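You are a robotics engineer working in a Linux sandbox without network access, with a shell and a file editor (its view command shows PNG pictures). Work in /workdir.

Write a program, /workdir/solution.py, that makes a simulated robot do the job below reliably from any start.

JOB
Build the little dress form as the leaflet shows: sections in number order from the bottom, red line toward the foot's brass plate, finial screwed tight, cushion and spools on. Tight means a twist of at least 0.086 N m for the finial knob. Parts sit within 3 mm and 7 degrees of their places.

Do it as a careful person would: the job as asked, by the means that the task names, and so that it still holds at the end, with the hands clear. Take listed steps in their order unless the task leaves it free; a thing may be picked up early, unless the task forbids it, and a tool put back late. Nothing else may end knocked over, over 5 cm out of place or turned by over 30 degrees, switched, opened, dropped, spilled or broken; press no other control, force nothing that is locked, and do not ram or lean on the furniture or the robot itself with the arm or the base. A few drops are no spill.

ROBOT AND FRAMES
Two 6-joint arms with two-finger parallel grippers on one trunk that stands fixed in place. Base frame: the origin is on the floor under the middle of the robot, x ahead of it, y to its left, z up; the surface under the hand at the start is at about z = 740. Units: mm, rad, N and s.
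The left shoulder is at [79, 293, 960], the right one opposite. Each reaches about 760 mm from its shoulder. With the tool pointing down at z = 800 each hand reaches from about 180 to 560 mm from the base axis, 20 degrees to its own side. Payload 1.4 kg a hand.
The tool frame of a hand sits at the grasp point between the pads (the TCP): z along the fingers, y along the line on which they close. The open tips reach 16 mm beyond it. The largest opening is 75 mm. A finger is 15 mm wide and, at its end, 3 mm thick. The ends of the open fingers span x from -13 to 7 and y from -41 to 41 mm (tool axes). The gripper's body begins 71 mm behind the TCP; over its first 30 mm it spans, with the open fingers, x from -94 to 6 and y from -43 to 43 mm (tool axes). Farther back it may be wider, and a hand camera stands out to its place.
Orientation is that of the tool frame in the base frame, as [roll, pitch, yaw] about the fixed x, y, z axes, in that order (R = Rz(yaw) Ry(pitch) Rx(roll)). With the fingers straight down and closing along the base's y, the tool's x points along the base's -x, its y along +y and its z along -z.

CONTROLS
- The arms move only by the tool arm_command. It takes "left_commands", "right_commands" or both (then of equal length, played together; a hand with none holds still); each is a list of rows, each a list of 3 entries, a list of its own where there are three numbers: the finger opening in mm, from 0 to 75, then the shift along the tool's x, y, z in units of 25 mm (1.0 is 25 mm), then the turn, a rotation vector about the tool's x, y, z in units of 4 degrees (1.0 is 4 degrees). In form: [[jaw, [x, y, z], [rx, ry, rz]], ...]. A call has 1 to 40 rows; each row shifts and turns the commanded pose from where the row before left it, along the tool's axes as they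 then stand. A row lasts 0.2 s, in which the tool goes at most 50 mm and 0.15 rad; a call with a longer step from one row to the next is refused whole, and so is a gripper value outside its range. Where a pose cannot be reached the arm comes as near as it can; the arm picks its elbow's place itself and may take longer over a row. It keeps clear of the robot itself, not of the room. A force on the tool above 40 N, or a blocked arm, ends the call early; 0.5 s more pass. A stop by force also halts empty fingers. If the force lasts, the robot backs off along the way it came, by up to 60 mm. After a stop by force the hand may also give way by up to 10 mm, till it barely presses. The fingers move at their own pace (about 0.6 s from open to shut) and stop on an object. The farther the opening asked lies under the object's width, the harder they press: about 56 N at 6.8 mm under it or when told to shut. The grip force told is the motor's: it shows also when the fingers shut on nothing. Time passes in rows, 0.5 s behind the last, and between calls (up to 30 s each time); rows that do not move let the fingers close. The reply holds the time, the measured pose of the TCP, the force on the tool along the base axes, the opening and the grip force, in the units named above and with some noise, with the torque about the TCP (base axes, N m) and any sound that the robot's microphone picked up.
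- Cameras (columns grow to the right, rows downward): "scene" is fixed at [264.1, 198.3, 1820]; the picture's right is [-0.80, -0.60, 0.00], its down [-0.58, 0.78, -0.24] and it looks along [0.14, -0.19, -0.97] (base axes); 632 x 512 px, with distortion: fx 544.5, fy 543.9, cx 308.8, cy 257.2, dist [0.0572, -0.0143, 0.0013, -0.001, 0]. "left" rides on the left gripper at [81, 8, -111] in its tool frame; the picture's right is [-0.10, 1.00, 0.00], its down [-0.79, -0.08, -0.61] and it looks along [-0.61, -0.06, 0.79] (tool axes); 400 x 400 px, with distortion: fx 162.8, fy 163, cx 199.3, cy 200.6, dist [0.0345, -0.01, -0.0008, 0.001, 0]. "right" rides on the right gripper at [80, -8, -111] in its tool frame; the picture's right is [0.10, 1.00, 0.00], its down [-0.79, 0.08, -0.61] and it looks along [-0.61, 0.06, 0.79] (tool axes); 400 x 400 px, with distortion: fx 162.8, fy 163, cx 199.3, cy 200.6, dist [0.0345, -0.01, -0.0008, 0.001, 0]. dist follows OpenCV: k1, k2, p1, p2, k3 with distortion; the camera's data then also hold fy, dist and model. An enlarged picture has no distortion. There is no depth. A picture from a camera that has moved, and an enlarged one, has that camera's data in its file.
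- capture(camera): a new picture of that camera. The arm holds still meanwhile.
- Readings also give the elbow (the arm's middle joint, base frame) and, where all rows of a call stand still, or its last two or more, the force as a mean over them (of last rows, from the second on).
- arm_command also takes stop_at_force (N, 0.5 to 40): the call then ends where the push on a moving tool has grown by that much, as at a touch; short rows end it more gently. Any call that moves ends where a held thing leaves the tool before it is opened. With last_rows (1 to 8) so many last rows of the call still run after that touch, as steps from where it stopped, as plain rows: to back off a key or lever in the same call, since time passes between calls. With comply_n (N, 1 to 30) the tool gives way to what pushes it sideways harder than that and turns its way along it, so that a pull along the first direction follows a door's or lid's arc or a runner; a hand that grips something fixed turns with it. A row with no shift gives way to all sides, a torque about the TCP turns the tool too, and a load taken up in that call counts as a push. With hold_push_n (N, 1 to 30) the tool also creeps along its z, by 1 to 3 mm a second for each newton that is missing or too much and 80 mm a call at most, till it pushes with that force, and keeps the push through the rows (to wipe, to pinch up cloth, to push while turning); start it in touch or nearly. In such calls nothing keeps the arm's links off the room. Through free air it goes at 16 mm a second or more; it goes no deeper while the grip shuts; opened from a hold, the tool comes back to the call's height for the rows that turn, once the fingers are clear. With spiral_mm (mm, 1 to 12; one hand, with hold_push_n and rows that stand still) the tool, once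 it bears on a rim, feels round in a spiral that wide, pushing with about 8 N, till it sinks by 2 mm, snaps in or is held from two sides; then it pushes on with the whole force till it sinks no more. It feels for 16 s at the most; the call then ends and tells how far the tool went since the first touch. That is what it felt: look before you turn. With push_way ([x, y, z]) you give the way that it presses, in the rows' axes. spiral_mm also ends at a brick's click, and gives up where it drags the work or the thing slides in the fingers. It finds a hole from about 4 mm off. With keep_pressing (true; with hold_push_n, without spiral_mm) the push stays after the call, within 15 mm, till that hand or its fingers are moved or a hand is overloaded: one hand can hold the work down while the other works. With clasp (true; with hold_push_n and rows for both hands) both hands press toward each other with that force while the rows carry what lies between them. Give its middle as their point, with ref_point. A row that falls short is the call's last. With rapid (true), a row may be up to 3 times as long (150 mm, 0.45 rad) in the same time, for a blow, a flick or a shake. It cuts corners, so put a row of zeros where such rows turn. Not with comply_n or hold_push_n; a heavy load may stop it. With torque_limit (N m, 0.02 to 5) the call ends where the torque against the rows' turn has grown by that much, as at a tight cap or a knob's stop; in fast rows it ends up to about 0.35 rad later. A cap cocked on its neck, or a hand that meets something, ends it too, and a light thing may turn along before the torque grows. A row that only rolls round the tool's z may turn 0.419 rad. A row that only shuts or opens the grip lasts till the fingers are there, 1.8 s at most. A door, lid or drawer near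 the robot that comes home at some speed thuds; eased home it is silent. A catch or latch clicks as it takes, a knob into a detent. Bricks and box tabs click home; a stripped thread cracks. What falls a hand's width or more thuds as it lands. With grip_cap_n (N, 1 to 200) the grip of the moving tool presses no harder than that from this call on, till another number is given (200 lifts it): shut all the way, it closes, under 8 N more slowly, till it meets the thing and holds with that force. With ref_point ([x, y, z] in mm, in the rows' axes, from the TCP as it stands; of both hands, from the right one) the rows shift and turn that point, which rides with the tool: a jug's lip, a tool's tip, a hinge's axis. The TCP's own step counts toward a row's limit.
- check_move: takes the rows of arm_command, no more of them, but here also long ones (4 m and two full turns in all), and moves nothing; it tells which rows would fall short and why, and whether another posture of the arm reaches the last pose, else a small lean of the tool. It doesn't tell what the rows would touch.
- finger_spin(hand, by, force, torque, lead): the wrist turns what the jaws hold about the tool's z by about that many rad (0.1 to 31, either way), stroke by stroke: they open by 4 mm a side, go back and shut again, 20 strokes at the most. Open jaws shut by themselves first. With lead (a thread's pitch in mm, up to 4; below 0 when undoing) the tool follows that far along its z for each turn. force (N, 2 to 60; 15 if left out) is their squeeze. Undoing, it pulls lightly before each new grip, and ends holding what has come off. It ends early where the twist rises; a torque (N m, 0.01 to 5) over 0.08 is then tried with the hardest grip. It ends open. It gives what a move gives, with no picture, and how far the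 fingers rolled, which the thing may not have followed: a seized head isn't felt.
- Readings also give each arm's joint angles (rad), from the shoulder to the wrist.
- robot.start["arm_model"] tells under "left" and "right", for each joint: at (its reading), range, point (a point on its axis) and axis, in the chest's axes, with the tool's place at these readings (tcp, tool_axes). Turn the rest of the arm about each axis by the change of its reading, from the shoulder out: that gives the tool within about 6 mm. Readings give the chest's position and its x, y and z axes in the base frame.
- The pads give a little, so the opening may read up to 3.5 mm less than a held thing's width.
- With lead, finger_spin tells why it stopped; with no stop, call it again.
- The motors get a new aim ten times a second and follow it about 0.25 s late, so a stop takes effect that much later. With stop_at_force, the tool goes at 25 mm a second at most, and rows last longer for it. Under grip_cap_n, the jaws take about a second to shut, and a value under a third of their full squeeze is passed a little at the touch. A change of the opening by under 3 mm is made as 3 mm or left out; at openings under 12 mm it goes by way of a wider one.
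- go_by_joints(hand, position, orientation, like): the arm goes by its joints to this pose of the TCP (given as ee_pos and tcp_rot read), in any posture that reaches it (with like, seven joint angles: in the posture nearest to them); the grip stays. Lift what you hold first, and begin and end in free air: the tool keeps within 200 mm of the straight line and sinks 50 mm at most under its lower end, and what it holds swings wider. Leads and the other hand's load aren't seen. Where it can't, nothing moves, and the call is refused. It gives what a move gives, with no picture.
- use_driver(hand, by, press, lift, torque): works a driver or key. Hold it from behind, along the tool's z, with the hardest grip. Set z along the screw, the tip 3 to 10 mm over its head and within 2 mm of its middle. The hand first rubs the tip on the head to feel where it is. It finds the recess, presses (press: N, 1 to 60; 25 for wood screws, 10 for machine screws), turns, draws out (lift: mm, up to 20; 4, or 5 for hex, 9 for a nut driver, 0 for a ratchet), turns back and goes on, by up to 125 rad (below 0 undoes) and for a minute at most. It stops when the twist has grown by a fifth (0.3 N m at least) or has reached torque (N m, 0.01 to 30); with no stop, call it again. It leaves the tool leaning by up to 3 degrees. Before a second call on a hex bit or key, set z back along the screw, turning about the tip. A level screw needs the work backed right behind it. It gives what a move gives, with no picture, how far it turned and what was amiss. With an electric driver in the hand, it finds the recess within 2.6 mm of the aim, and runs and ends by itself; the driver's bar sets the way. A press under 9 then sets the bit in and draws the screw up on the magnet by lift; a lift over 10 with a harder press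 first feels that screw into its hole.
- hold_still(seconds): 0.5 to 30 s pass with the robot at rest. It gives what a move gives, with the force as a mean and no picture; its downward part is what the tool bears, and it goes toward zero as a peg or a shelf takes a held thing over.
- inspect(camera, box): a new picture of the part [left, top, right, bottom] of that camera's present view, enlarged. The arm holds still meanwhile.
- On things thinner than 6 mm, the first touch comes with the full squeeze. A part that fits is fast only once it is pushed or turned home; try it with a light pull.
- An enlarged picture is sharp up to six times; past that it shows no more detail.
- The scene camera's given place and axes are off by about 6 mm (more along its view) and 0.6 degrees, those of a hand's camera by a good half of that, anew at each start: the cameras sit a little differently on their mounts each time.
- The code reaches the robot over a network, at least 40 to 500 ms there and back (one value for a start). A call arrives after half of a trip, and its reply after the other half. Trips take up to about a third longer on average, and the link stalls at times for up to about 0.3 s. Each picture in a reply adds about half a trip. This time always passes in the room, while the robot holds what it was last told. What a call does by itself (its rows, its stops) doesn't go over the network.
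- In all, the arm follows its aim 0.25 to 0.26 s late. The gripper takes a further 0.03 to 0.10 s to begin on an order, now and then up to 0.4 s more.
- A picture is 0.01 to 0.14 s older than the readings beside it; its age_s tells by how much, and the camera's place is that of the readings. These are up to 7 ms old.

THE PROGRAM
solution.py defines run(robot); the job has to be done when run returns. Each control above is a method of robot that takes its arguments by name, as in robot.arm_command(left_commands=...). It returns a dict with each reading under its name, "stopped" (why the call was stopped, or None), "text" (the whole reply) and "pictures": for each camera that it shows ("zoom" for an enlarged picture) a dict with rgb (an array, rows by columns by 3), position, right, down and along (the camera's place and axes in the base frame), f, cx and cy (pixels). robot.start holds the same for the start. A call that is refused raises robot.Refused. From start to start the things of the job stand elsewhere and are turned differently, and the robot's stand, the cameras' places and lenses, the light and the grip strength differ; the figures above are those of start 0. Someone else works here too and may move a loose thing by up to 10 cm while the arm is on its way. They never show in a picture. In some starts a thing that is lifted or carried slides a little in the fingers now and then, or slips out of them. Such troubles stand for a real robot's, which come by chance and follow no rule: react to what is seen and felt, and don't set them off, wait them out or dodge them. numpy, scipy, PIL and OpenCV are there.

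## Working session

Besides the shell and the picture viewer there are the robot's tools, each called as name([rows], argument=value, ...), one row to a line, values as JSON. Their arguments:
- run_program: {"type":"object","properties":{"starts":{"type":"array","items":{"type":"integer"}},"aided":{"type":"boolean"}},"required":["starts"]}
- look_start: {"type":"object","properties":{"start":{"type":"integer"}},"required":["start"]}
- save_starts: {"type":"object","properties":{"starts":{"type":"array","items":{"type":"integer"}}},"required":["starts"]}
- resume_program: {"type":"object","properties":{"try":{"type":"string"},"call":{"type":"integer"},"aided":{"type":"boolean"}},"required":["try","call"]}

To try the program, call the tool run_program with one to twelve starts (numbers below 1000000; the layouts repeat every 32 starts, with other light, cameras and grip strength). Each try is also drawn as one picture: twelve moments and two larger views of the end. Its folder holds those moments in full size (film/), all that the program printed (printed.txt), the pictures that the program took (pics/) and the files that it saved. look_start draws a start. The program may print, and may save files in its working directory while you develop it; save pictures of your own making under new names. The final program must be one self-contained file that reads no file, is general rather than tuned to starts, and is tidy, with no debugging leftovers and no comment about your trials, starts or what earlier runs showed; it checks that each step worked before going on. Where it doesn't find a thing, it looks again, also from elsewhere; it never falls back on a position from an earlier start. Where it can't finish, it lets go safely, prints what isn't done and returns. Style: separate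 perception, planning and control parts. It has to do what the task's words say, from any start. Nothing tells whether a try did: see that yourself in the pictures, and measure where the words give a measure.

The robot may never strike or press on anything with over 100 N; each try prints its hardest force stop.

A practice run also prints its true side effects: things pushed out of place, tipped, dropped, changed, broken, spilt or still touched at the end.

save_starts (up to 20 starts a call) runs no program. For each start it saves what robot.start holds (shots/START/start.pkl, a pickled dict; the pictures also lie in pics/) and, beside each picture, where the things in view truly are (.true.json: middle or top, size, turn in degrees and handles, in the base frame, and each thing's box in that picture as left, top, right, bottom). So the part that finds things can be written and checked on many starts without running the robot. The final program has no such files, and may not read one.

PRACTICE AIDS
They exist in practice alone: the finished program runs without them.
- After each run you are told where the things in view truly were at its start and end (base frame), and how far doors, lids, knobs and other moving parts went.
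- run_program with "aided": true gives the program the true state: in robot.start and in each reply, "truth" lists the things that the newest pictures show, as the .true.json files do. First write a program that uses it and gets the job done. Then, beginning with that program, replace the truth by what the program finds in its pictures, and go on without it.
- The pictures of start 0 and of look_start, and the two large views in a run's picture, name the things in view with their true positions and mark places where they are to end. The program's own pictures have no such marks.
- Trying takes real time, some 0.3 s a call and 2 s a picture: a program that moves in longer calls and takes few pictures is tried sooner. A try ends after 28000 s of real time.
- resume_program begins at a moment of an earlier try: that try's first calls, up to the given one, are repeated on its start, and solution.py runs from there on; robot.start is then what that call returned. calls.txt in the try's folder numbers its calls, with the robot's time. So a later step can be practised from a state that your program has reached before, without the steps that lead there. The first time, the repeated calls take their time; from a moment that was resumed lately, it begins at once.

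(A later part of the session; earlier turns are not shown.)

```bash
cd /workdir && cat src/i_building.py src/j_job.py
```

```text
from h_handling import *

# ======================================================================================================
# Skills: fitting parts and tightening the finial
# ======================================================================================================

# How far the top of the form may shift and turn while the finial is turned, and the finial against that top.
SWAYING, ON_STUD = np.array([1.0, 1.0, 0.3, 0.004, 0.004, 0.08]), np.array([0.5, 0.5, 0.6, 0.015, 0.015, 0.01])
# How hard a part is pressed home.
PUSH = 3.0
# How high the finial stands over its seat when its thread begins to take.
THREAD = 6.0
# Turning the finial twists the form: first by the play of its joints, then like a spring of about 0.6 N m a rad.
PLAY_TWIST, TIGHT_TWIST, MOST_TWIST = 0.27, 0.5, 0.57
# What the wrist must feel beyond the free running of the finial, in N m: well over the 0.086 that count as tight.
TIGHT_TORQUE = 0.12
# Swings of the form's top that leave each joint in the middle of its play.
SWAYS = (0.22, -0.18, 0.14, -0.1, 0.06, -0.03, 0.0)


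def support_of(name):
    return "foot" if name in ORDER[1:5] else "shoulder" if name == "finial" else ORDER[ORDER.index(name) - 1]


class Building(Handling):
    """Puts held parts on the form by sight, and works the finial."""

    def seat_of(self, name):
        """The pose in which a part sits on the one under it; of alike ones, that nearest to its present turn."""
        under = support_of(name)
        seat = self.belief.where(under) @ inv(PLACES[under][0]) @ PLACES[name][0]
        step = 1e-3 if name in ROUND else math.pi / 2 if name == "pole" else math.tau
        if under == "pole":
            quarters = round(heading(inv(seat) @ self.belief.where("foot")) / (math.pi / 2))
            seat = seat @ pose(rz(quarters * math.pi / 2))
        return seat @ pose(rz(step * round(heading(inv(seat) @ self.belief.where(name)) / step)))

    def offset(self, name):
        """The twist from a part's seat to where it is."""
        return twist(inv(self.seat_of(name)) @ self.belief.where(name))

    def over_seat(self, name, height, turn=0.0):
        """The tool pose that holds a part at a height over its seat."""
        return self.seat_of(name) @ pose(rz(turn), UP * height) @ inv(self.belief.poses[name])

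    def watch(self, side, name, spread=ON_FORM / 2, both=False):
        """Measures a part and, if it shows, the one under it, which may have moved by a spread."""
        eye, under = self.eyes[side], support_of(name)
        points = [carry(T, SHAPES[name].vertices) for T in (self.belief.where(name), self.seat_of(name))]
        if under != "foot":
            vertices = SHAPES[under].vertices
            points.append(carry(self.belief.where(under), vertices[vertices[:, 2] > SHAPES[under].height - 48]))
        view = eye.zoom(np.vstack(points), 25 if under == "foot" else 8)
        if not any(eye.measure(view, name, 0.4, IN_HAND * scale) for scale in (0.33, 1, 3, 7)):
            raise Setback(f"the {name} doesn't show where it should")
        if not any(eye.measure(view, under, 0.4, spread * scale) for scale in ((1, 3, 8) if both else (1,))) and both:
            raise Setback(f"the {under} doesn't show where it should")

    def align(self, side, name, height):
        """Brings a held part to a height right over its seat."""
        for _ in range(4):
            self.arms[side].ease(self.over_seat(name, height))
            self.watch(side, name)
            note("align", self.offset(name) * [1, 1, 1, 57, 57, 57])
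            if norm(self.offset(name)[:2]) < 1.1:
                break

    def lower(self, side, name, floor):
        """Wiggles a part in at its entry, and on down to a height over its seat."""
        arm, entry = self.arms[side], PLACES[name][1]
        height, stuck = self.offset(name)[2], 0
        while height > floor + 0.8 and stuck < 2:
            aim = floor - 0.5 if height < entry - 5 else max(entry - 2.5, floor - 0.5)
            heights = np.linspace(height, aim, int(abs(height - aim) / 2.2) + 2)[1:]
            arm.wiggle([self.over_seat(name, h) for h in heights], PUSH)
            stuck += self.offset(name)[2] > height - 1.5
            height = self.offset(name)[2]
            note("down", aim, self.offset(name)[:3], "force", arm.force)
        arm.relax()

    def fit(self, move):
        """Puts the held part on the form. The finial is only started on its thread."""
        name, side = move.name, move.side
        arm, belief, entry = self.arms[side], self.belief, PLACES[name][1]
        floor = THREAD * (name == "finial")
        self.hover(side, move.target @ inv(belief.poses[name]), entry + 26, entry + 18, entry + 12)
        self.check_load(side)
        self.watch(side, name, ON_FORM * 2, both=True)
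        for _ in range(3):
            self.align(side, name, entry + 6)
            self.lower(side, name, floor)
            if name == "finial":
                arm.trace([self.over_seat(name, floor - 2, -0.1 * (k + 1)) for k in range(10)])
            self.watch(side, name)
            note("seated", self.offset(name) * [1, 1, 1, 57, 57, 57])
            if self.offset(name)[2] < max(entry - 4, floor + 0.8):
                break
            if name == "finial":
                arm.trace([self.over_seat(name, entry + 2, 0.1 * (k + 1)) for k in range(10)])
            arm.glide(self.over_seat(name, entry + 8), 25)
        else:
            raise Setback(f"the {name} won't go on")
        seat = self.seat_of(name) @ shift(0, 0, floor)
        self.let_go(side)
        belief.put_on(name, support_of(name), seat, ON_FORM * 2)
        self.rise(side, 28)
        if not self.seated(side, name):
            raise Setback(f"the {name} doesn't sit right")

    def seated(self, side, name):
        self.watch(side, name)
        offset = self.offset(name) - [0, 0, THREAD * (name == "finial"), 0, 0, 0]
        note("left", offset * [1, 1, 1, 57, 57, 57])
        return norm(offset[:2]) < 2.5 and abs(offset[2]) < 2.0 and norm(offset[3:]) < 0.1

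    def lose(self, name):
        """A part that slips out right over its seat may well have dropped onto it."""
        if self.belief.on_foot(name) and support_of(name) in self.built and norm(self.offset(name)[:2]) < 6:
            self.belief.put_on(name, support_of(name), self.seat_of(name) @ shift(0, 0, 2), IN_HAND * 2)
        else:
            self.belief.forget(name)

    def form_twist(self, side):
        """Looks at the top of the form; gives how far it is twisted clockwise against the foot."""
        eye, height = self.eyes[side], np.clip(self.offset("finial")[2], 0, THREAD + 1)
        view = eye.zoom(np.vstack([carry(self.belief.where(name), SHAPES[name].vertices)
                                   for name in ("shoulder", "finial")]), 8)
        if not any(eye.measure(view, "shoulder", 0.4, SWAYING * scale) for scale in (1, [3] * 3 + [1] * 3, 6)):
            raise Setback("the shoulder doesn't show where it should")
        self.belief.put_on("finial", "shoulder", self.seat_of("finial") @ shift(0, 0, height), ON_STUD)
        if not any(eye.measure(view, "finial", 0.35, ON_STUD * scale) for scale in (0, [2, 2, 5, 1, 1, 0])):
            raise Setback("the finial doesn't show where it should")
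        turned = -heading(inv(self.belief.where("foot")) @ self.belief.where("shoulder"))
        note("twist", math.degrees(turned), "height", self.offset("finial")[2], self.arms[side].force, float(self.arms[side].torque[2]))
        return turned

    def round_finial(self, strokes, azimuth):
        """The pose of a hand that is to grip the finial from an azimuth."""
        return pose(rz(azimuth), self.belief.where("finial")[:3, 3]) @ strokes.grasp.hand

    def come_to_finial(self):
        """Brings an open hand round the finial; gives the strokes that it can make there."""
        plans = [self.planner.plan_strokes(side) for side in sorted(SIDES, key=lambda side: side != self.busy)]
        strokes = next((plan for plan in plans if plan), None)
        if strokes is None:
            raise Setback("no hand can turn the finial")
        side, middle = strokes.side, (strokes.first + strokes.last) / 2
        self.arms[side].jaw = strokes.grasp.opening
        self.hover(side, self.round_finial(strokes, middle), 28, 20, 10)
        self.form_twist(side)
        self.arms[side].glide(self.round_finial(strokes, middle))
        return strokes, middle

    def grip_finial(self, strokes, now, azimuth):
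        """Swings the open hand round the finial to an azimuth and grips. Gives its pose against the form's axis."""
        side, arm = strokes.side, self.arms[strokes.side]
        if abs(azimuth - now) > 0.01:
            arm.trace([self.round_finial(strokes, a) for a in np.linspace(now, azimuth, 13)[1:]], 200)
        for _ in range(3):
            self.form_twist(side)
            T = self.round_finial(strokes, azimuth)
            note("knob", arm.miss(T))
            if norm(arm.miss(T) / [2.5, 2.5, 1.5]) < 1:
                break
            arm.ease(T)
        hand = inv(pose(rz(azimuth), self.belief.where("finial")[:3, 3])) @ self.belief.hand(side)
        hand[1, 3] = 0
        arm.shut(FULL_GRIP)
        if abs(arm.gap - strokes.grasp.width + 1) > 3:
            raise Setback("the fingers didn't close on the finial")
        return hand

    def turn_finial(self, side, hand, start, end, share):
        """Carries the gripped finial round the form's axis between two azimuths; gives the form's twist.

        The top of the form is expected to turn along by a share of that.
        """
        centre = [*self.belief.where("foot")[:2, 3], self.belief.where("finial")[2, 3] - 0.3]
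        azimuths = np.linspace(start, end, int(abs(end - start) / 0.1) + 2)[1:]
        self.arms[side].trace([pose(rz(azimuth), centre) @ hand for azimuth in azimuths], torque_limit=0.3)
        self.belief.poses["shoulder"] = self.belief.poses["shoulder"] @ pose(rz(share * (end - start)))
        return self.form_twist(side)

    def stroke(self, strokes, hand, step, running):
        """Turns the gripped finial in steps till the stroke ends or it is tight, then lets the form unwind.

        Gives the hand's azimuth and whether the finial is tight. Adds to the torques felt while it runs free.
        """
        side, azimuth, turned, tight = strokes.side, strokes.first, 0.0, False
        while azimuth > strokes.last + 0.01 and not tight:
            loaded = turned > PLAY_TWIST + 0.04
            start, azimuth = azimuth, max(azimuth - (0.12 if loaded else step), strokes.last)
            turned = self.turn_finial(side, hand, start, azimuth, 0.4 * loaded)
            torque = self.arms[side].torque[2]
            if turned < PLAY_TWIST + 0.04:
                running.append(torque)
            tight = turned > (TIGHT_TWIST if torque - np.median(running or [0.05]) > TIGHT_TORQUE else MOST_TWIST)
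        if turned > PLAY_TWIST + 0.04:
            note("LOADED", math.degrees(turned), float(torque), float(np.median(running or [0.05])), tight)
            start, azimuth = azimuth, min(azimuth + turned - PLAY_TWIST, strokes.first)
            self.turn_finial(side, hand, start, azimuth, 1.0)
        return azimuth, tight

    def tighten(self):
        """Screws the finial down stroke by stroke, with care in the first strokes and near its seat."""
        strokes, azimuth = self.come_to_finial()
        side, heights, running, tight = strokes.side, [], [], False
        while not tight:
            hand = self.grip_finial(strokes, azimuth, strokes.first)
            heights.append(self.offset("finial")[2])
            if len(heights) > 10 and heights[-11] - heights[-1] < 0.5:
                raise Setback("the finial doesn't go down")
            step = 0.2 if heights[-1] < 0.45 else 0.45 if len(heights) < 2 or heights[-1] < 0.9 else math.pi
            azimuth, tight = self.stroke(strokes, hand, step, running)
            self.arms[side].open(strokes.grasp.opening)
        self.form_twist(side)
        self.rise(side, 28)
        if self.offset("finial")[2] > 1.5:
            raise Setback("the finial jams above its seat")

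    def straighten(self):
        """Sways the form by its tight finial less and less, till its top is in line with the foot."""
        strokes, azimuth = self.come_to_finial()
        side, hand = strokes.side, self.grip_finial(strokes, azimuth, azimuth)
        turned = self.form_twist(side)
        for count, wanted in enumerate(SWAYS + (0.0,) * 3):
            if count < len(SWAYS) or abs(turned) > 0.025:
                start, azimuth = azimuth, float(np.clip(azimuth + turned + wanted, strokes.last, strokes.first))
                turned = self.turn_finial(side, hand, start, azimuth, 1.0)
        self.arms[side].open(strokes.grasp.opening)
        self.rise(side, 28)
        return strokes

    def review(self, strokes):
        """Looks over the whole form from a step back; gives each part's twist from its place on the foot."""
        side, belief, eye = strokes.side, self.belief, self.eyes[strokes.side]
        middle = (strokes.first + strokes.last) / 2
        self.hover(side, shift(*rz(middle) @ [-70, 0, 0]) @ self.round_finial(strokes, middle), 0, -20)
        for name in ORDER[ORDER.index("hem board"):ORDER.index("shoulder")]:
            belief.put_on(name, "foot", belief.where("foot") @ PLACES[name][0], SWAYING)
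        offsets = {}
        for names in (ORDER[:5], ORDER[5:]):
            view = eye.zoom(np.vstack([carry(belief.where(name), SHAPES[name].vertices) for name in names]), 8)
            for name in names:
                if eye.measure(view, name, 0.35, ON_FORM):
                    offsets[name] = twist(inv(belief.where("foot") @ PLACES[name][0]) @ belief.where(name))
                    note("review", name, offsets[name] * [1, 1, 1, 57, 57, 57])
        return offsets
from i_building import *

# ======================================================================================================
# The job
# ======================================================================================================

MOST_TRIES = 8


class Job(Building):
    """Decides from the state of the work what comes next, and tries again after a setback."""

    def __init__(self, robot):
        super().__init__(robot)
        self.handy, self.tight, self.straight = set(), False, False
        self.tries, self.moves = collections.Counter(), collections.defaultdict(list)

    def plan(self, name, way, ghosts=(), away_from=None):
        return self.planner.plan(name, way, ghosts, self.moves[name], away_from)

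    def begin(self, move):
        """Should the move fail, its grasp is less likely to be chosen again."""
        self.moves[move.name].append(move)
        self.approach(move)

    def shift_part(self, move):
        self.begin(move)
        if move.way == "slide":
            self.slide(move)
        else:
            self.pick(move)
            self.set_down(move.side, move.target)
        self.moves[move.name].clear()

    def stage(self, name):
        """Stands a part on a handier spot of the table, or else moves a neighbour that hems it in."""
        for part in [name] + [other for other in self.planner.neighbours(name) if other not in self.built]:
            moves = [self.plan(part, way, away_from=None if part == name else name) for way in ("lift", "slide")]
            if any(moves):
                return self.shift_part(min(filter(None, moves), key=lambda move: move.cost))
        raise Setback(f"no hand can take the {name}")

    def place_foot(self, name):
        """Stands the foot where both hands reach the top of the form, with its plate toward the robot if that works."""
        move = self.plan(name, "fit")
        if move is None:
            return self.stage(name)
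        self.shift_part(move)
        if math.sin(heading(move.target)) < 0 or self.tries["place_foot", name] > 1:
            self.built.append(name)

    def make_handy(self, name):
        """Sees to it that a part can be taken for building once the form has grown to its place."""
        if self.tries["make_handy", name] > 3 or self.plan(name, "fit", ORDER[1:ORDER.index(name)]):
            self.handy.add(name)
        else:
            self.stage(name)

    def add(self, name):
        move = self.plan(name, "fit")
        if move is None:
            return self.stage(name)
        self.begin(move)
        if not (self.belief.on_foot(name) and self.seated(move.side, name)):
            self.pick(move)
            self.fit(move)
        self.built.append(name)

    def find(self, name):
        """A bare foot that has been moved is stood on its site again."""
        if self.built == [name]:
            self.built.clear()
        self.search()

    def fasten(self, name):
        self.tighten()
        self.tight = True

    def finish(self, name):
        offsets = self.review(self.straighten())
        turns = [abs(offset[5]) for part, offset in offsets.items() if part in SECTIONS + ["hem board", "shoulder"]]
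        if len(turns) < 5 or ndimage.median_filter(turns, 3, mode="mirror").max() > 0.08:
            raise Setback("the form isn't seen to be straight")
        self.straight = True

    def next_step(self):
        """The next thing to do and the part that it is about, or None when all is done."""
        left = [name for name in ORDER if name not in self.built]
        missing = [name for name in ORDER if name not in self.belief.poses]
        if missing:
            return self.find, missing[0]
        fallen = [name for name in left if self.belief.fallen(name)]
        if fallen:
            return self.stage, fallen[0]
        if "foot" in left:
            blocking = [name for name in left[1:] if self.planner.in_the_way(name)]
            return (self.stage, blocking[0]) if blocking else (self.place_foot, "foot")
        self.planner.site = self.belief.where("foot").copy()
        awkward = [name for name in left if name not in self.handy]
        if awkward:
            return self.make_handy, min(awkward, key=lambda name: self.belief.where(name)[0, 3])
        if left:
            return self.add, left[0]
        if not self.tight:
            return self.fasten, "finial"
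        return None if self.straight else (self.finish, "finial")

    def attempt(self, action, *arguments):
        try:
            action(*arguments)
        except (Setback, ValueError, LookupError) as setback:
            print("Setback:", setback)
            note("SETBACK", str(setback) if isinstance(setback, Setback) else "CRASH " + __import__("traceback").format_exc())
            return False
        return True

    def work(self):
        while step := self.next_step():
            key = step[0].__name__, step[1]
            self.tries[key] += 1
            note("=====", *key)
            if self.tries[key] > MOST_TRIES:
                break
            if not self.attempt(*step) and not any(self.attempt(self.recover) for _ in range(4)):
                break
        if self.busy and self.load(self.busy):
            self.attempt(self.unload, self.busy)

    def report(self):
        left = [name for name in ORDER if name not in self.built]
        undone = (f"not on the form: {', '.join(left)}" if left else "the finial isn't tight" if not self.tight
                  else None if self.straight else "the form isn't seen to be straight")
        print(f"Not finished: {undone}." if undone else "The dress form is built and its finial is tight.")


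def run(robot):
    job = Job(robot)
    if job.attempt(job.survey):
        job.work()
        job.attempt(job.park)
    job.report()
```

```bash
cd /workdir && cat src/b_shapes.py src/d_belief.py
```

```text
from a_geometry import *

# ======================================================================================================
# Models of the parts and of the hand
# ======================================================================================================

# Colour of each material next to the felt's: log brightness, log red/green, log blue/green.
COLOURS = {
    "felt": (0.0, 0.0, 0.0), "cork": (0.48, 0.56, -0.24), "linen": (0.5, 0.38, 0.07), "peg": (0.8, 0.41, -0.01),
    "red": (-0.21, 1.5, 0.07), "wood": (-0.19, 0.68, -0.12), "dark wood": (-0.52, 0.65, -0.21),
    "iron": (-0.42, 0.38, 0.17), "dark iron": (-1.0, 0.28, 0.15), "brass": (0.0, 0.65, -0.95),
    "steel": (0.0, 0.33, 0.1), "cream": (0.92, 0.37, 0.14), "velvet": (-0.09, 1.25, 0.26),
    "blue": (0.0, -0.08, 0.68), "yellow": (0.16, 0.5, -0.88), "hole": (-1.2, 0.4, 0.0),
    "gripper": (-0.7, 0.33, 0.2),
}
MATERIAL = {name: i for i, name in enumerate(COLOURS)}
PALETTE = np.array(list(COLOURS.values()))


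def oval(half_width, front=None, back=None, power=2.0, corners=32):
    front = half_width if front is None else front
    back = front if back is None else back
    angle = np.arange(corners) * math.tau / corners
    c, s = np.cos(angle), np.sin(angle)
    return np.column_stack([half_width * np.sign(c) * abs(c) ** (2 / power),
                            np.where(s < 0, front, back) * np.sign(s) * abs(s) ** (2 / power)])


def disc(radius, corners=24):
    return oval(radius, corners=corners)


def rectangle(x0, x1, y0, y1):
    return np.array([[x1, y1], [x0, y1], [x0, y0], [x1, y0]], float)


def square(half):
    return rectangle(-half, half, -half, half)


class Shape:
    """A coloured triangle mesh that knows which of its edges show in a picture."""

    def __init__(self, tolerance=0.35):
        """The real edges may lie off the model's by the tolerance."""
        self.vertices, self.faces, self.materials, self.edges, self.tolerance = [], [], [], [], tolerance

    def loft(self, rings, at=(0, 0), creased=False):
        """Adds a solid. A ring is (z, outline, material from there on, whether the ring is a sharp edge)."""
        n, first, face0 = len(rings[0][1]), len(self.vertices), len(self.faces)
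        for z, outline, _, _ in rings:
            self.vertices += [(x, y, z) for x, y in outline + at]
        self.vertices += [(*(outline.mean(0) + at), z) for z, outline, _, _ in (rings[-1], rings[0])]
        top, last = len(self.vertices) - 2, len(rings) - 1
        lid = face0 + 2 * n * last
        for k, (_, _, material, sharp) in enumerate(rings):
            for i in range(n):
                a, b = first + k * n + i, first + k * n + (i + 1) % n
                above = face0 + 2 * (k * n + i) if k < last else lid + i
                below = face0 + 2 * ((k - 1) * n + i) + 1 if k else lid + n + i
                self.edges.append((a, b, above, below, sharp))
                new = [(a, b, top)]
                if k < last:
                    new = [(a, b, b + n), (a, b + n, a + n)]
                    self.edges.append((a, a + n, above + 1, face0 + 2 * (k * n + (i - 1) % n), creased))
                self.faces += new
                self.materials += [MATERIAL[material]] * len(new)
        self.faces += [(first + (i + 1) % n, first + i, top + 1) for i in range(n)]
        self.materials += [MATERIAL[rings[0][2]]] * n
        return self

    def paint(self, corners, material):
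        """Adds a flat mark."""
        n, first, face = len(corners), len(self.vertices), len(self.faces)
        self.vertices += corners
        self.faces += [(first, first + i, first + i + 1) for i in range(1, n - 1)]
        self.materials += [MATERIAL[material]] * (n - 2)
        self.edges += [(first + i, first + (i + 1) % n, face, face, True) for i in range(n)]
        return self

    def finish(self):
        """Freezes the mesh and spreads points over it: few for rating colours, many for keeping clear of it."""
        self.vertices, self.faces = np.array(self.vertices, float), np.array(self.faces)
        self.materials, self.edges = np.array(self.materials), np.array(self.edges, int)
        a, b, c = self.vertices[self.faces].transpose(1, 0, 2)
        self.normals = np.cross(b - a, c - a)
        areas = norm(self.normals, axis=1) / 2
        self.normals /= 2 * areas[:, None] + 1e-12
        self.low, self.high = self.vertices.min(0), self.vertices.max(0)
        self.middle, self.height = np.array([0, 0, (self.low[2] + self.high[2]) / 2]), self.high[2]
        self.radius, self.size = norm(self.vertices[:, :2], axis=1).max(), norm(self.high - self.low)
        total = np.cumsum(areas * (self.materials != MATERIAL["hole"]))

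        def scatter(count):
            face = np.searchsorted(total, (np.arange(count) + 0.5) / count * total[-1])
            u, v = (np.arange(count)[:, None] * [0.7548777, 0.5698403] % 1).T[:, :, None]
            return a[face] + np.sqrt(u) * ((b - a)[face] * v + (c - a)[face] * (1 - v)), face

        self.patches, face = scatter(240)
        self.patch_normals, self.patch_materials = self.normals[face], self.materials[face]
        self.patch_area = total[-1] / 240
        self.skin = np.vstack([self.vertices, scatter(int(total[-1] / 30))[0]])
        self.centre = self.patches.mean(0)
        return self

    def resting(self, R):
        """The pose with a turn in which the shape lies on the plane z = 0, with its middle over the origin."""
        return pose(R, [*-(R @ self.middle)[:2], -(self.vertices @ R[2]).min()])


# Half width, front and back of the form at each joint between sections, and half way up each section.
SEAMS = [(43, 27, 29), (43.5, 27, 31), (41, 26, 29), (35, 24, 24), (31, 22, 20), (34, 25, 22), (38, 34, 24),
         (41, 26, 24)]
BELLIES = [(43.7, 27.3, 30.3), (42.6, 26.7, 30.3), (38.4, 25.3, 26.7), (33.4, 23.2, 22.2), (32.9, 23.7, 21.4),
           (36.3, 29.9, 23.5), (39.9, 30.4, 24.5)]
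SECTION, PEG, PEGS = 21.0, 8.0, ((-16.0, 4.0), (16.0, 2.75))
PIN = 62.6


def contour(half_width, front, back):
    return oval(half_width, front, back, 2.37)


def with_mark(shape, z, front):
    return shape.paint([(x, y - front, z + 0.02) for x, y in ((0, 0.6), (4, 7.1), (-4, 7.1))], "red")


def with_line(shape, *ridge):
    """Draws the red line up the front, through points (z, front)."""
    for low, high in zip(ridge, ridge[1:]):
        shape.paint([(x, -0.1 - front, z) for x, (z, front) in ((-0.9, low), (0.9, low), (0.9, high), (-0.9, high))], "red")
    return shape


def with_pegs(shape, z):
    for x, r in PEGS:
        shape.loft([(z, disc(r, 12), "linen", 0), (z + PEG - 1.35, disc(r, 12), "peg", 0),
                    (z + PEG, disc(r - 1.35, 12), "peg", 0)], (x, 0))
    return shape


def section_shape(number):
    shape = Shape().loft([(0, contour(*SEAMS[number - 1]), "linen", 1),
                          (SECTION / 2, contour(*BELLIES[number - 1]), "linen", 0),
                          (SECTION, contour(*SEAMS[number]), "cork", 1)])
    with_line(shape, (0, SEAMS[number - 1][1]), (SECTION / 2, BELLIES[number - 1][1]), (SECTION, SEAMS[number][1]))
    return with_mark(with_pegs(shape, SECTION), SECTION, SEAMS[number][1])


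def board_shape():
    rim = np.array(SEAMS[0])
    shape = Shape().loft([(0, contour(*rim - 5.9), "dark wood", 1), (7, contour(*rim), "dark wood", 0),
                          (18, contour(*rim), "wood", 1)])
    return with_mark(with_pegs(shape, 18), 18, rim[1])


def shoulder_shape():
    shape = Shape().loft([(0, contour(*SEAMS[7]), "linen", 1), (9, contour(43.5, 22.4, 23.1), "linen", 0),
                          (14.2, contour(35.6, 19.8, 21), "linen", 0), (21, contour(19, 16, 17), "cork", 1)])
    shape.loft([(21, disc(3, 12), "steel", 0), (46, disc(3, 12), "steel", 0), (46.8, disc(2, 12), "steel", 0)])
    return with_mark(with_line(shape, (0, SEAMS[7][1]), (9, 22.4), (14.2, 19.8), (21, 16)), 21, 16)


def neck_shape():
    return Shape().loft([(0, disc(15.5), "linen", 1), (18, disc(13), "cream", 1), (18, disc(3.7), "hole", 1),
                         (1, disc(3.7), "hole", 0)])


def spool_shape(thread):
    return Shape(0.55).loft([(0, disc(14.55), "linen", 1), (3, disc(14.4), thread, 1), (29, disc(14.4), "linen", 1),
                             (32, disc(14.55), "cream", 1), (32, disc(3.8), "hole", 1), (1, disc(3.8), "hole", 0)])


def finial_shape():
    ball = [(20 + 9 * math.sin(a), disc(9 * math.cos(a)), "wood", 0) for a in np.radians([-40, -15, 10, 35, 58, 80])]
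    return Shape().loft([(0, disc(14), "dark wood", 1), (10, disc(14), "wood", 1), (13.4, disc(6.3), "wood", 0),
                         *ball])


def cushion_shape():
    outside = [(10 + 10 * math.sin(a), disc(21.2 + 7.7 * math.cos(a)), "velvet", 0)
               for a in np.radians([-90, -55, -25, 0, 25, 55, 90])]
    return Shape(0.9).loft([*outside, (20, disc(14.9), "hole", 1), (0.1, disc(14.9), "felt", 0)])


def foot_shape():
    def plate(inset):
        return oval(86.7 - inset, 57.7 - inset, corners=48)

    shape = Shape().loft([(0, plate(0), "dark iron", 1), (8.25, plate(0), "iron", 0), (12, plate(4.8), "iron", 0)])
    shape.loft([(12, square(10), "dark iron", 1), (32, square(10), "iron", 1), (32, square(6.1), "dark iron", 1),
                (13, square(6.1), "dark iron", 0)])
    for x in (-PIN, PIN):
        shape.loft([(12, disc(2.55, 12), "steel", 0), (44.9, disc(2.55, 12), "cream", 0),
                    (46.4, disc(1.05, 12), "cream", 0)], (x, 0))
    return shape.paint([(x, y, 12.5) for x, y in rectangle(-20, 20, -50, -37.1)], "brass")


def pole_shape():
    turned = [(17.8, 12.45, "dark wood", 1), (22.6, 12.45, "wood", 0), (26.5, 9.0, "dark wood", 0),
              (38, 11.75, "dark wood", 0), (71.4, 9.9, "dark wood", 0), (75.4, 12.5, "dark wood", 0),
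              (80, 12.5, "wood", 1)]
    shape = Shape().loft([(0, square(5.7), "dark wood", 1), (17.8, square(5.7), "wood", 0)])
    shape.loft([(z, disc(r), material, sharp) for z, r, material, sharp in turned])
    return shape.loft([(80, square(5.7), "dark wood", 1), (92.7, square(5.7), "wood", 1)])


SECTIONS = [f"section {number}" for number in range(1, 8)]
SHAPES = {name: shape.finish() for name, shape in {
    "foot": foot_shape(), "blue spool": spool_shape("blue"), "cushion": cushion_shape(),
    "yellow spool": spool_shape("yellow"), "pole": pole_shape(), "hem board": board_shape(),
    **{name: section_shape(number + 1) for number, name in enumerate(SECTIONS)},
    "shoulder": shoulder_shape(), "neck": neck_shape(), "finial": finial_shape()}.items()}
ROUND = {"blue spool", "yellow spool", "cushion", "neck", "finial"}


def falls_of(name):
    """The poses, other than upright, in which a part can come to lie."""
    shape, either_way_up = SHAPES[name], name in ("blue spool", "yellow spool", "cushion", "pole")
    poses = [shape.resting(rx(angle)) for angle in np.radians(np.arange(0, 360, 3))]
    heights = np.array([carry(T, shape.centre)[2] for T in poses])
    stable = heights == ndimage.minimum_filter1d(heights, 9, mode="wrap")
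    last = 0 if name == "foot" else 40 if either_way_up else 60 if name in ROUND else 100
    return [poses[k] for k in np.flatnonzero(stable) if 20 <= k <= last]


FALLS = {name: falls_of(name) for name in SHAPES}

# A finger's cross sections: the tool's z, its back edge (x), and its inner and outer face (y) when shut.
FINGER = [(-62, -90, 3.8, 23), (-53, -90, 3.5, 23), (-44, -65.6, 2.7, 21.4), (-33, -48.2, 2.0, 16.6),
          (-20, -36.7, 1.3, 11.2), (-7, -25.2, 0.5, 6.7), (4, -15.4, 0, 5.0), (16, -4.5, 0, 2.7)]
FINGER_FRONT, TIP, WIDEST = 7.0, 16.0, 75.0


def add_finger(shape, sign, gap):
    def outline(back, inner, outer):
        return rectangle(back, FINGER_FRONT, *sorted((sign * (gap / 2 + inner), sign * (gap / 2 + outer))))

    return shape.loft([(z, outline(*rest), "gripper", 0) for z, *rest in FINGER])


@functools.lru_cache(None)
def finger_shapes(gap):
    return [add_finger(Shape(), sign, gap).finish() for sign in (1, -1)]


OPEN_FINGERS = add_finger(add_finger(Shape(), 1, WIDEST), -1, WIDEST).finish()
PALM = [Shape().loft([(z, outline, "gripper", 0) for z in span]).finish() for span, outline in (
    ((-101, -58), rectangle(-94, 12, -62, 62)), ((-160, -101), disc(36, 12) + [-44, 0]))]
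from c_vision import *

# ======================================================================================================
# Perception: what is known of the arms and the parts
# ======================================================================================================

# How an arm's true pose departs from its readings: joint offsets, sag per N m, play, a rest that changes with
# the posture, and twists of the shoulder and of the camera on its mount. Usual values and their spread.
OFFSET, SAG, PLAY, REST, STAND, SEAT = (slice(6 * i, 6 * i + 6) for i in range(6))
ARM_USUAL = np.concatenate([
    [0, 0.005, 0, 0, 0, 0], [0, 0.0007, 0.0005, 0.009, 0.015, 0], [-0.003, -0.0008, 0, 0, -0.0016, -0.0006],
    np.zeros(6), [0, 0, 0, -0.0015, -0.016, 0], np.zeros(6)])
ARM_SPREAD = np.concatenate([
    [0.012, 0.01, 0.01, 0.03, 0.035, 0.045], [0, 0.0006, 0.0006, 0.006, 0.008, 0], [0.0012] + [0.0008] * 5,
    [0.0015, 0.001, 0.001, 0.0013, 0.0016, 0.0016], [7, 4, 5, 0.003, 0.006, 0.001], [3, 3, 6, 0.006, 0.006, 0.006]])
# How much less sure the pose of a fallen part is.
FALLEN = np.array([0, 0, 1.5, 0.08, 0.08, 0])


class Setback(Exception):
    """A step did not work out as planned."""


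def on_table(across, turn):
    """The spread of a part that stands on the table."""
    return np.array([across, across, 0.1, 0.002, 0.002, turn])


class Belief:
    """A Kalman filter over the calibration of both arms and the poses of the parts."""

    def __init__(self):
        sizes = {**{side: len(ARM_USUAL) for side in SIDES}, **{name: 6 for name in SHAPES}}
        ends = np.cumsum(list(sizes.values()))
        self.slot = {key: slice(end - size, end) for (key, size), end in zip(sizes.items(), ends)}
        self.covariance = np.diag(np.concatenate([ARM_SPREAD, ARM_SPREAD, np.zeros(6 * len(SHAPES))]) ** 2)
        self.arm = {side: ARM_USUAL.copy() for side in SIDES}
        self.q, self.pushed = {side: np.zeros(6) for side in SIDES}, {side: np.zeros(6) for side in SIDES}
        self.borne, self.poses, self.holder, self.met = dict.fromkeys(SIDES, 0.0), {}, {}, set()

    def read(self, side, q, lag, borne):
        """Takes in an arm's joint angles, how far they trail their command, and the weight that it bears."""
        kept = math.exp(-norm(q - self.q[side]) / 0.5)
        rest = np.arange(REST.start, REST.stop) + self.slot[side].start
        self.arm[side][REST] *= kept
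        self.covariance[rest] *= kept
        self.covariance[:, rest] *= kept
        self.covariance[rest, rest] += (1 - kept ** 2) * ARM_SPREAD[REST] ** 2
        self.q[side], self.pushed[side], self.borne[side] = q, np.clip(lag / 0.004, -1, 1), borne

    def hand(self, side, q=None, pushed=None):
        """The true pose of a tool, now or at other joint readings."""
        arm = self.arm[side]
        q = self.q[side] if q is None else q
        pushed = self.pushed[side] if pushed is None else pushed
        rest = arm[REST] * math.exp(-norm(q - self.q[side]) / 0.5)
        torques = gravity_torques(*chain(side, q), self.borne[side])
        true = q + arm[OFFSET] + arm[SAG] * torques + arm[PLAY] * pushed + rest
        return shift(*SHOULDER[side]) @ nudge(arm[STAND]) @ shift(*-SHOULDER[side]) @ forward(side, true)

    def mount(self, side):
        return MOUNT[side] @ nudge(self.arm[side][SEAT])

    def camera(self, side):
        return self.hand(side) @ self.mount(side)

    def readings_for(self, side, T):
        """The joint readings at which the tool truly has the pose T, and their margin to the limits."""
        told = T
        for _ in range(3):
            q = joints(side, told)[0]
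            told = forward(side, q) @ inv(self.hand(side, q)) @ T
        return joints(side, told)

    def where(self, name):
        if name not in self.poses:
            raise Setback(f"the {name} has gone from its place")
        return self.hand(self.holder[name]) @ self.poses[name] if name in self.holder else self.poses[name]

    @property
    def lost(self):
        return self.met - set(self.poses)

    def fallen(self, name):
        return name not in self.holder and lean(self.poses[name]) > 0.5

    def on_foot(self, name):
        """Whether a part is on or over the foot."""
        if name == "foot" or "foot" not in self.poses or self.fallen(name):
            return False
        return norm((self.where(name) - self.where("foot"))[:2, 3]) < 70

    def put(self, name, T, spread, holder=None):
        """Starts afresh on a part; a held part's pose is given in the tool's frame."""
        self.forget(name)
        self.poses[name] = T
        self.met.add(name)
        if holder:
            self.holder[name] = holder
        slot = self.slot[name]
        self.covariance[slot], self.covariance[:, slot] = 0, 0
        self.loosen(name, spread + FALLEN * self.fallen(name))

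    def put_on(self, name, under, T, spread):
        """Starts afresh on a part that rests on another, and so shares that one's errors."""
        self.put(name, T, spread)
        own, other, carried = self.slot[name], self.slot[under], adjoint(inv(T) @ self.poses[under])
        shared = carried @ self.covariance[other]
        self.covariance[own] += shared
        self.covariance[:, own] += shared.T
        self.covariance[own, own] += shared[:, other] @ carried.T

    def loosen(self, name, spread):
        """Allows for a part having moved. The pole's turn, which hardly shows, is kept by fingers and socket."""
        if name == "pole" and (name in self.holder or self.on_foot(name)):
            spread = spread * [1, 1, 1, 1, 1, 0]
        shape = SHAPES[name]
        level = adjoint(pose(self.poses[name][:3, :3].T, shape.middle) if self.fallen(name) else np.eye(4))
        self.covariance[self.slot[name], self.slot[name]] += level @ np.diag(np.square(spread)) @ level.T

    def forget(self, name):
        self.poses.pop(name, None)
        self.holder.pop(name, None)

    def hand_slopes(self, side):
        """How the state twists a tool, in the base frame."""
        T, points, axes = chain(side, self.q[side])
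        screws = np.hstack([np.cross(points, axes), axes]).T
        slopes = np.zeros((6, len(self.covariance)))
        slopes[:, self.slot[side]] = np.hstack([
            screws, screws * gravity_torques(T, points, axes, self.borne[side]), screws * self.pushed[side], screws,
            adjoint(shift(*SHOULDER[side])), np.zeros((6, 6))])
        return slopes

    def expect(self, side, name):
        """The pose of a part (None: of the hand itself) in a camera, and how the state twists it."""
        T = self.hand(side) if name is None else self.where(name)
        seen = inv(self.camera(side)) @ T
        slopes = np.zeros((6, len(self.covariance)))
        if name is not None:
            moved = self.hand_slopes(self.holder[name]) if name in self.holder else 0
            slopes = adjoint(inv(T)) @ (moved - self.hand_slopes(side))
            slopes[:, self.slot[name]] = np.eye(6)
        slopes[:, self.slot[side]][:, SEAT] = -adjoint(inv(seen))
        return seen, slopes

    def doubt(self, slopes):
        return slopes @ self.covariance @ slopes.T

    def absorb(self, side, name, sighting, gate=40.0):
        """Corrects the state by a sighting, unless that is too unlikely; tells whether it did."""
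        expected, slopes = self.expect(side, name)
        change, noise = sighting.measurement(expected)
        noise[5, 5] += 1.0 if name in ROUND else 0.0
        weight = np.linalg.inv(self.doubt(slopes) + noise)
        self.surprise = change @ weight @ change
        if self.surprise > gate:
            return False
        shared = self.covariance @ slopes.T
        step = shared @ weight @ change
        self.covariance -= shared @ weight @ shared.T
        self.covariance = (self.covariance + self.covariance.T) / 2
        for key in SIDES:
            self.arm[key] += step[self.slot[key]]
        for key in self.poses:
            self.poses[key] = self.poses[key] @ nudge(step[self.slot[key]])
        return True
```

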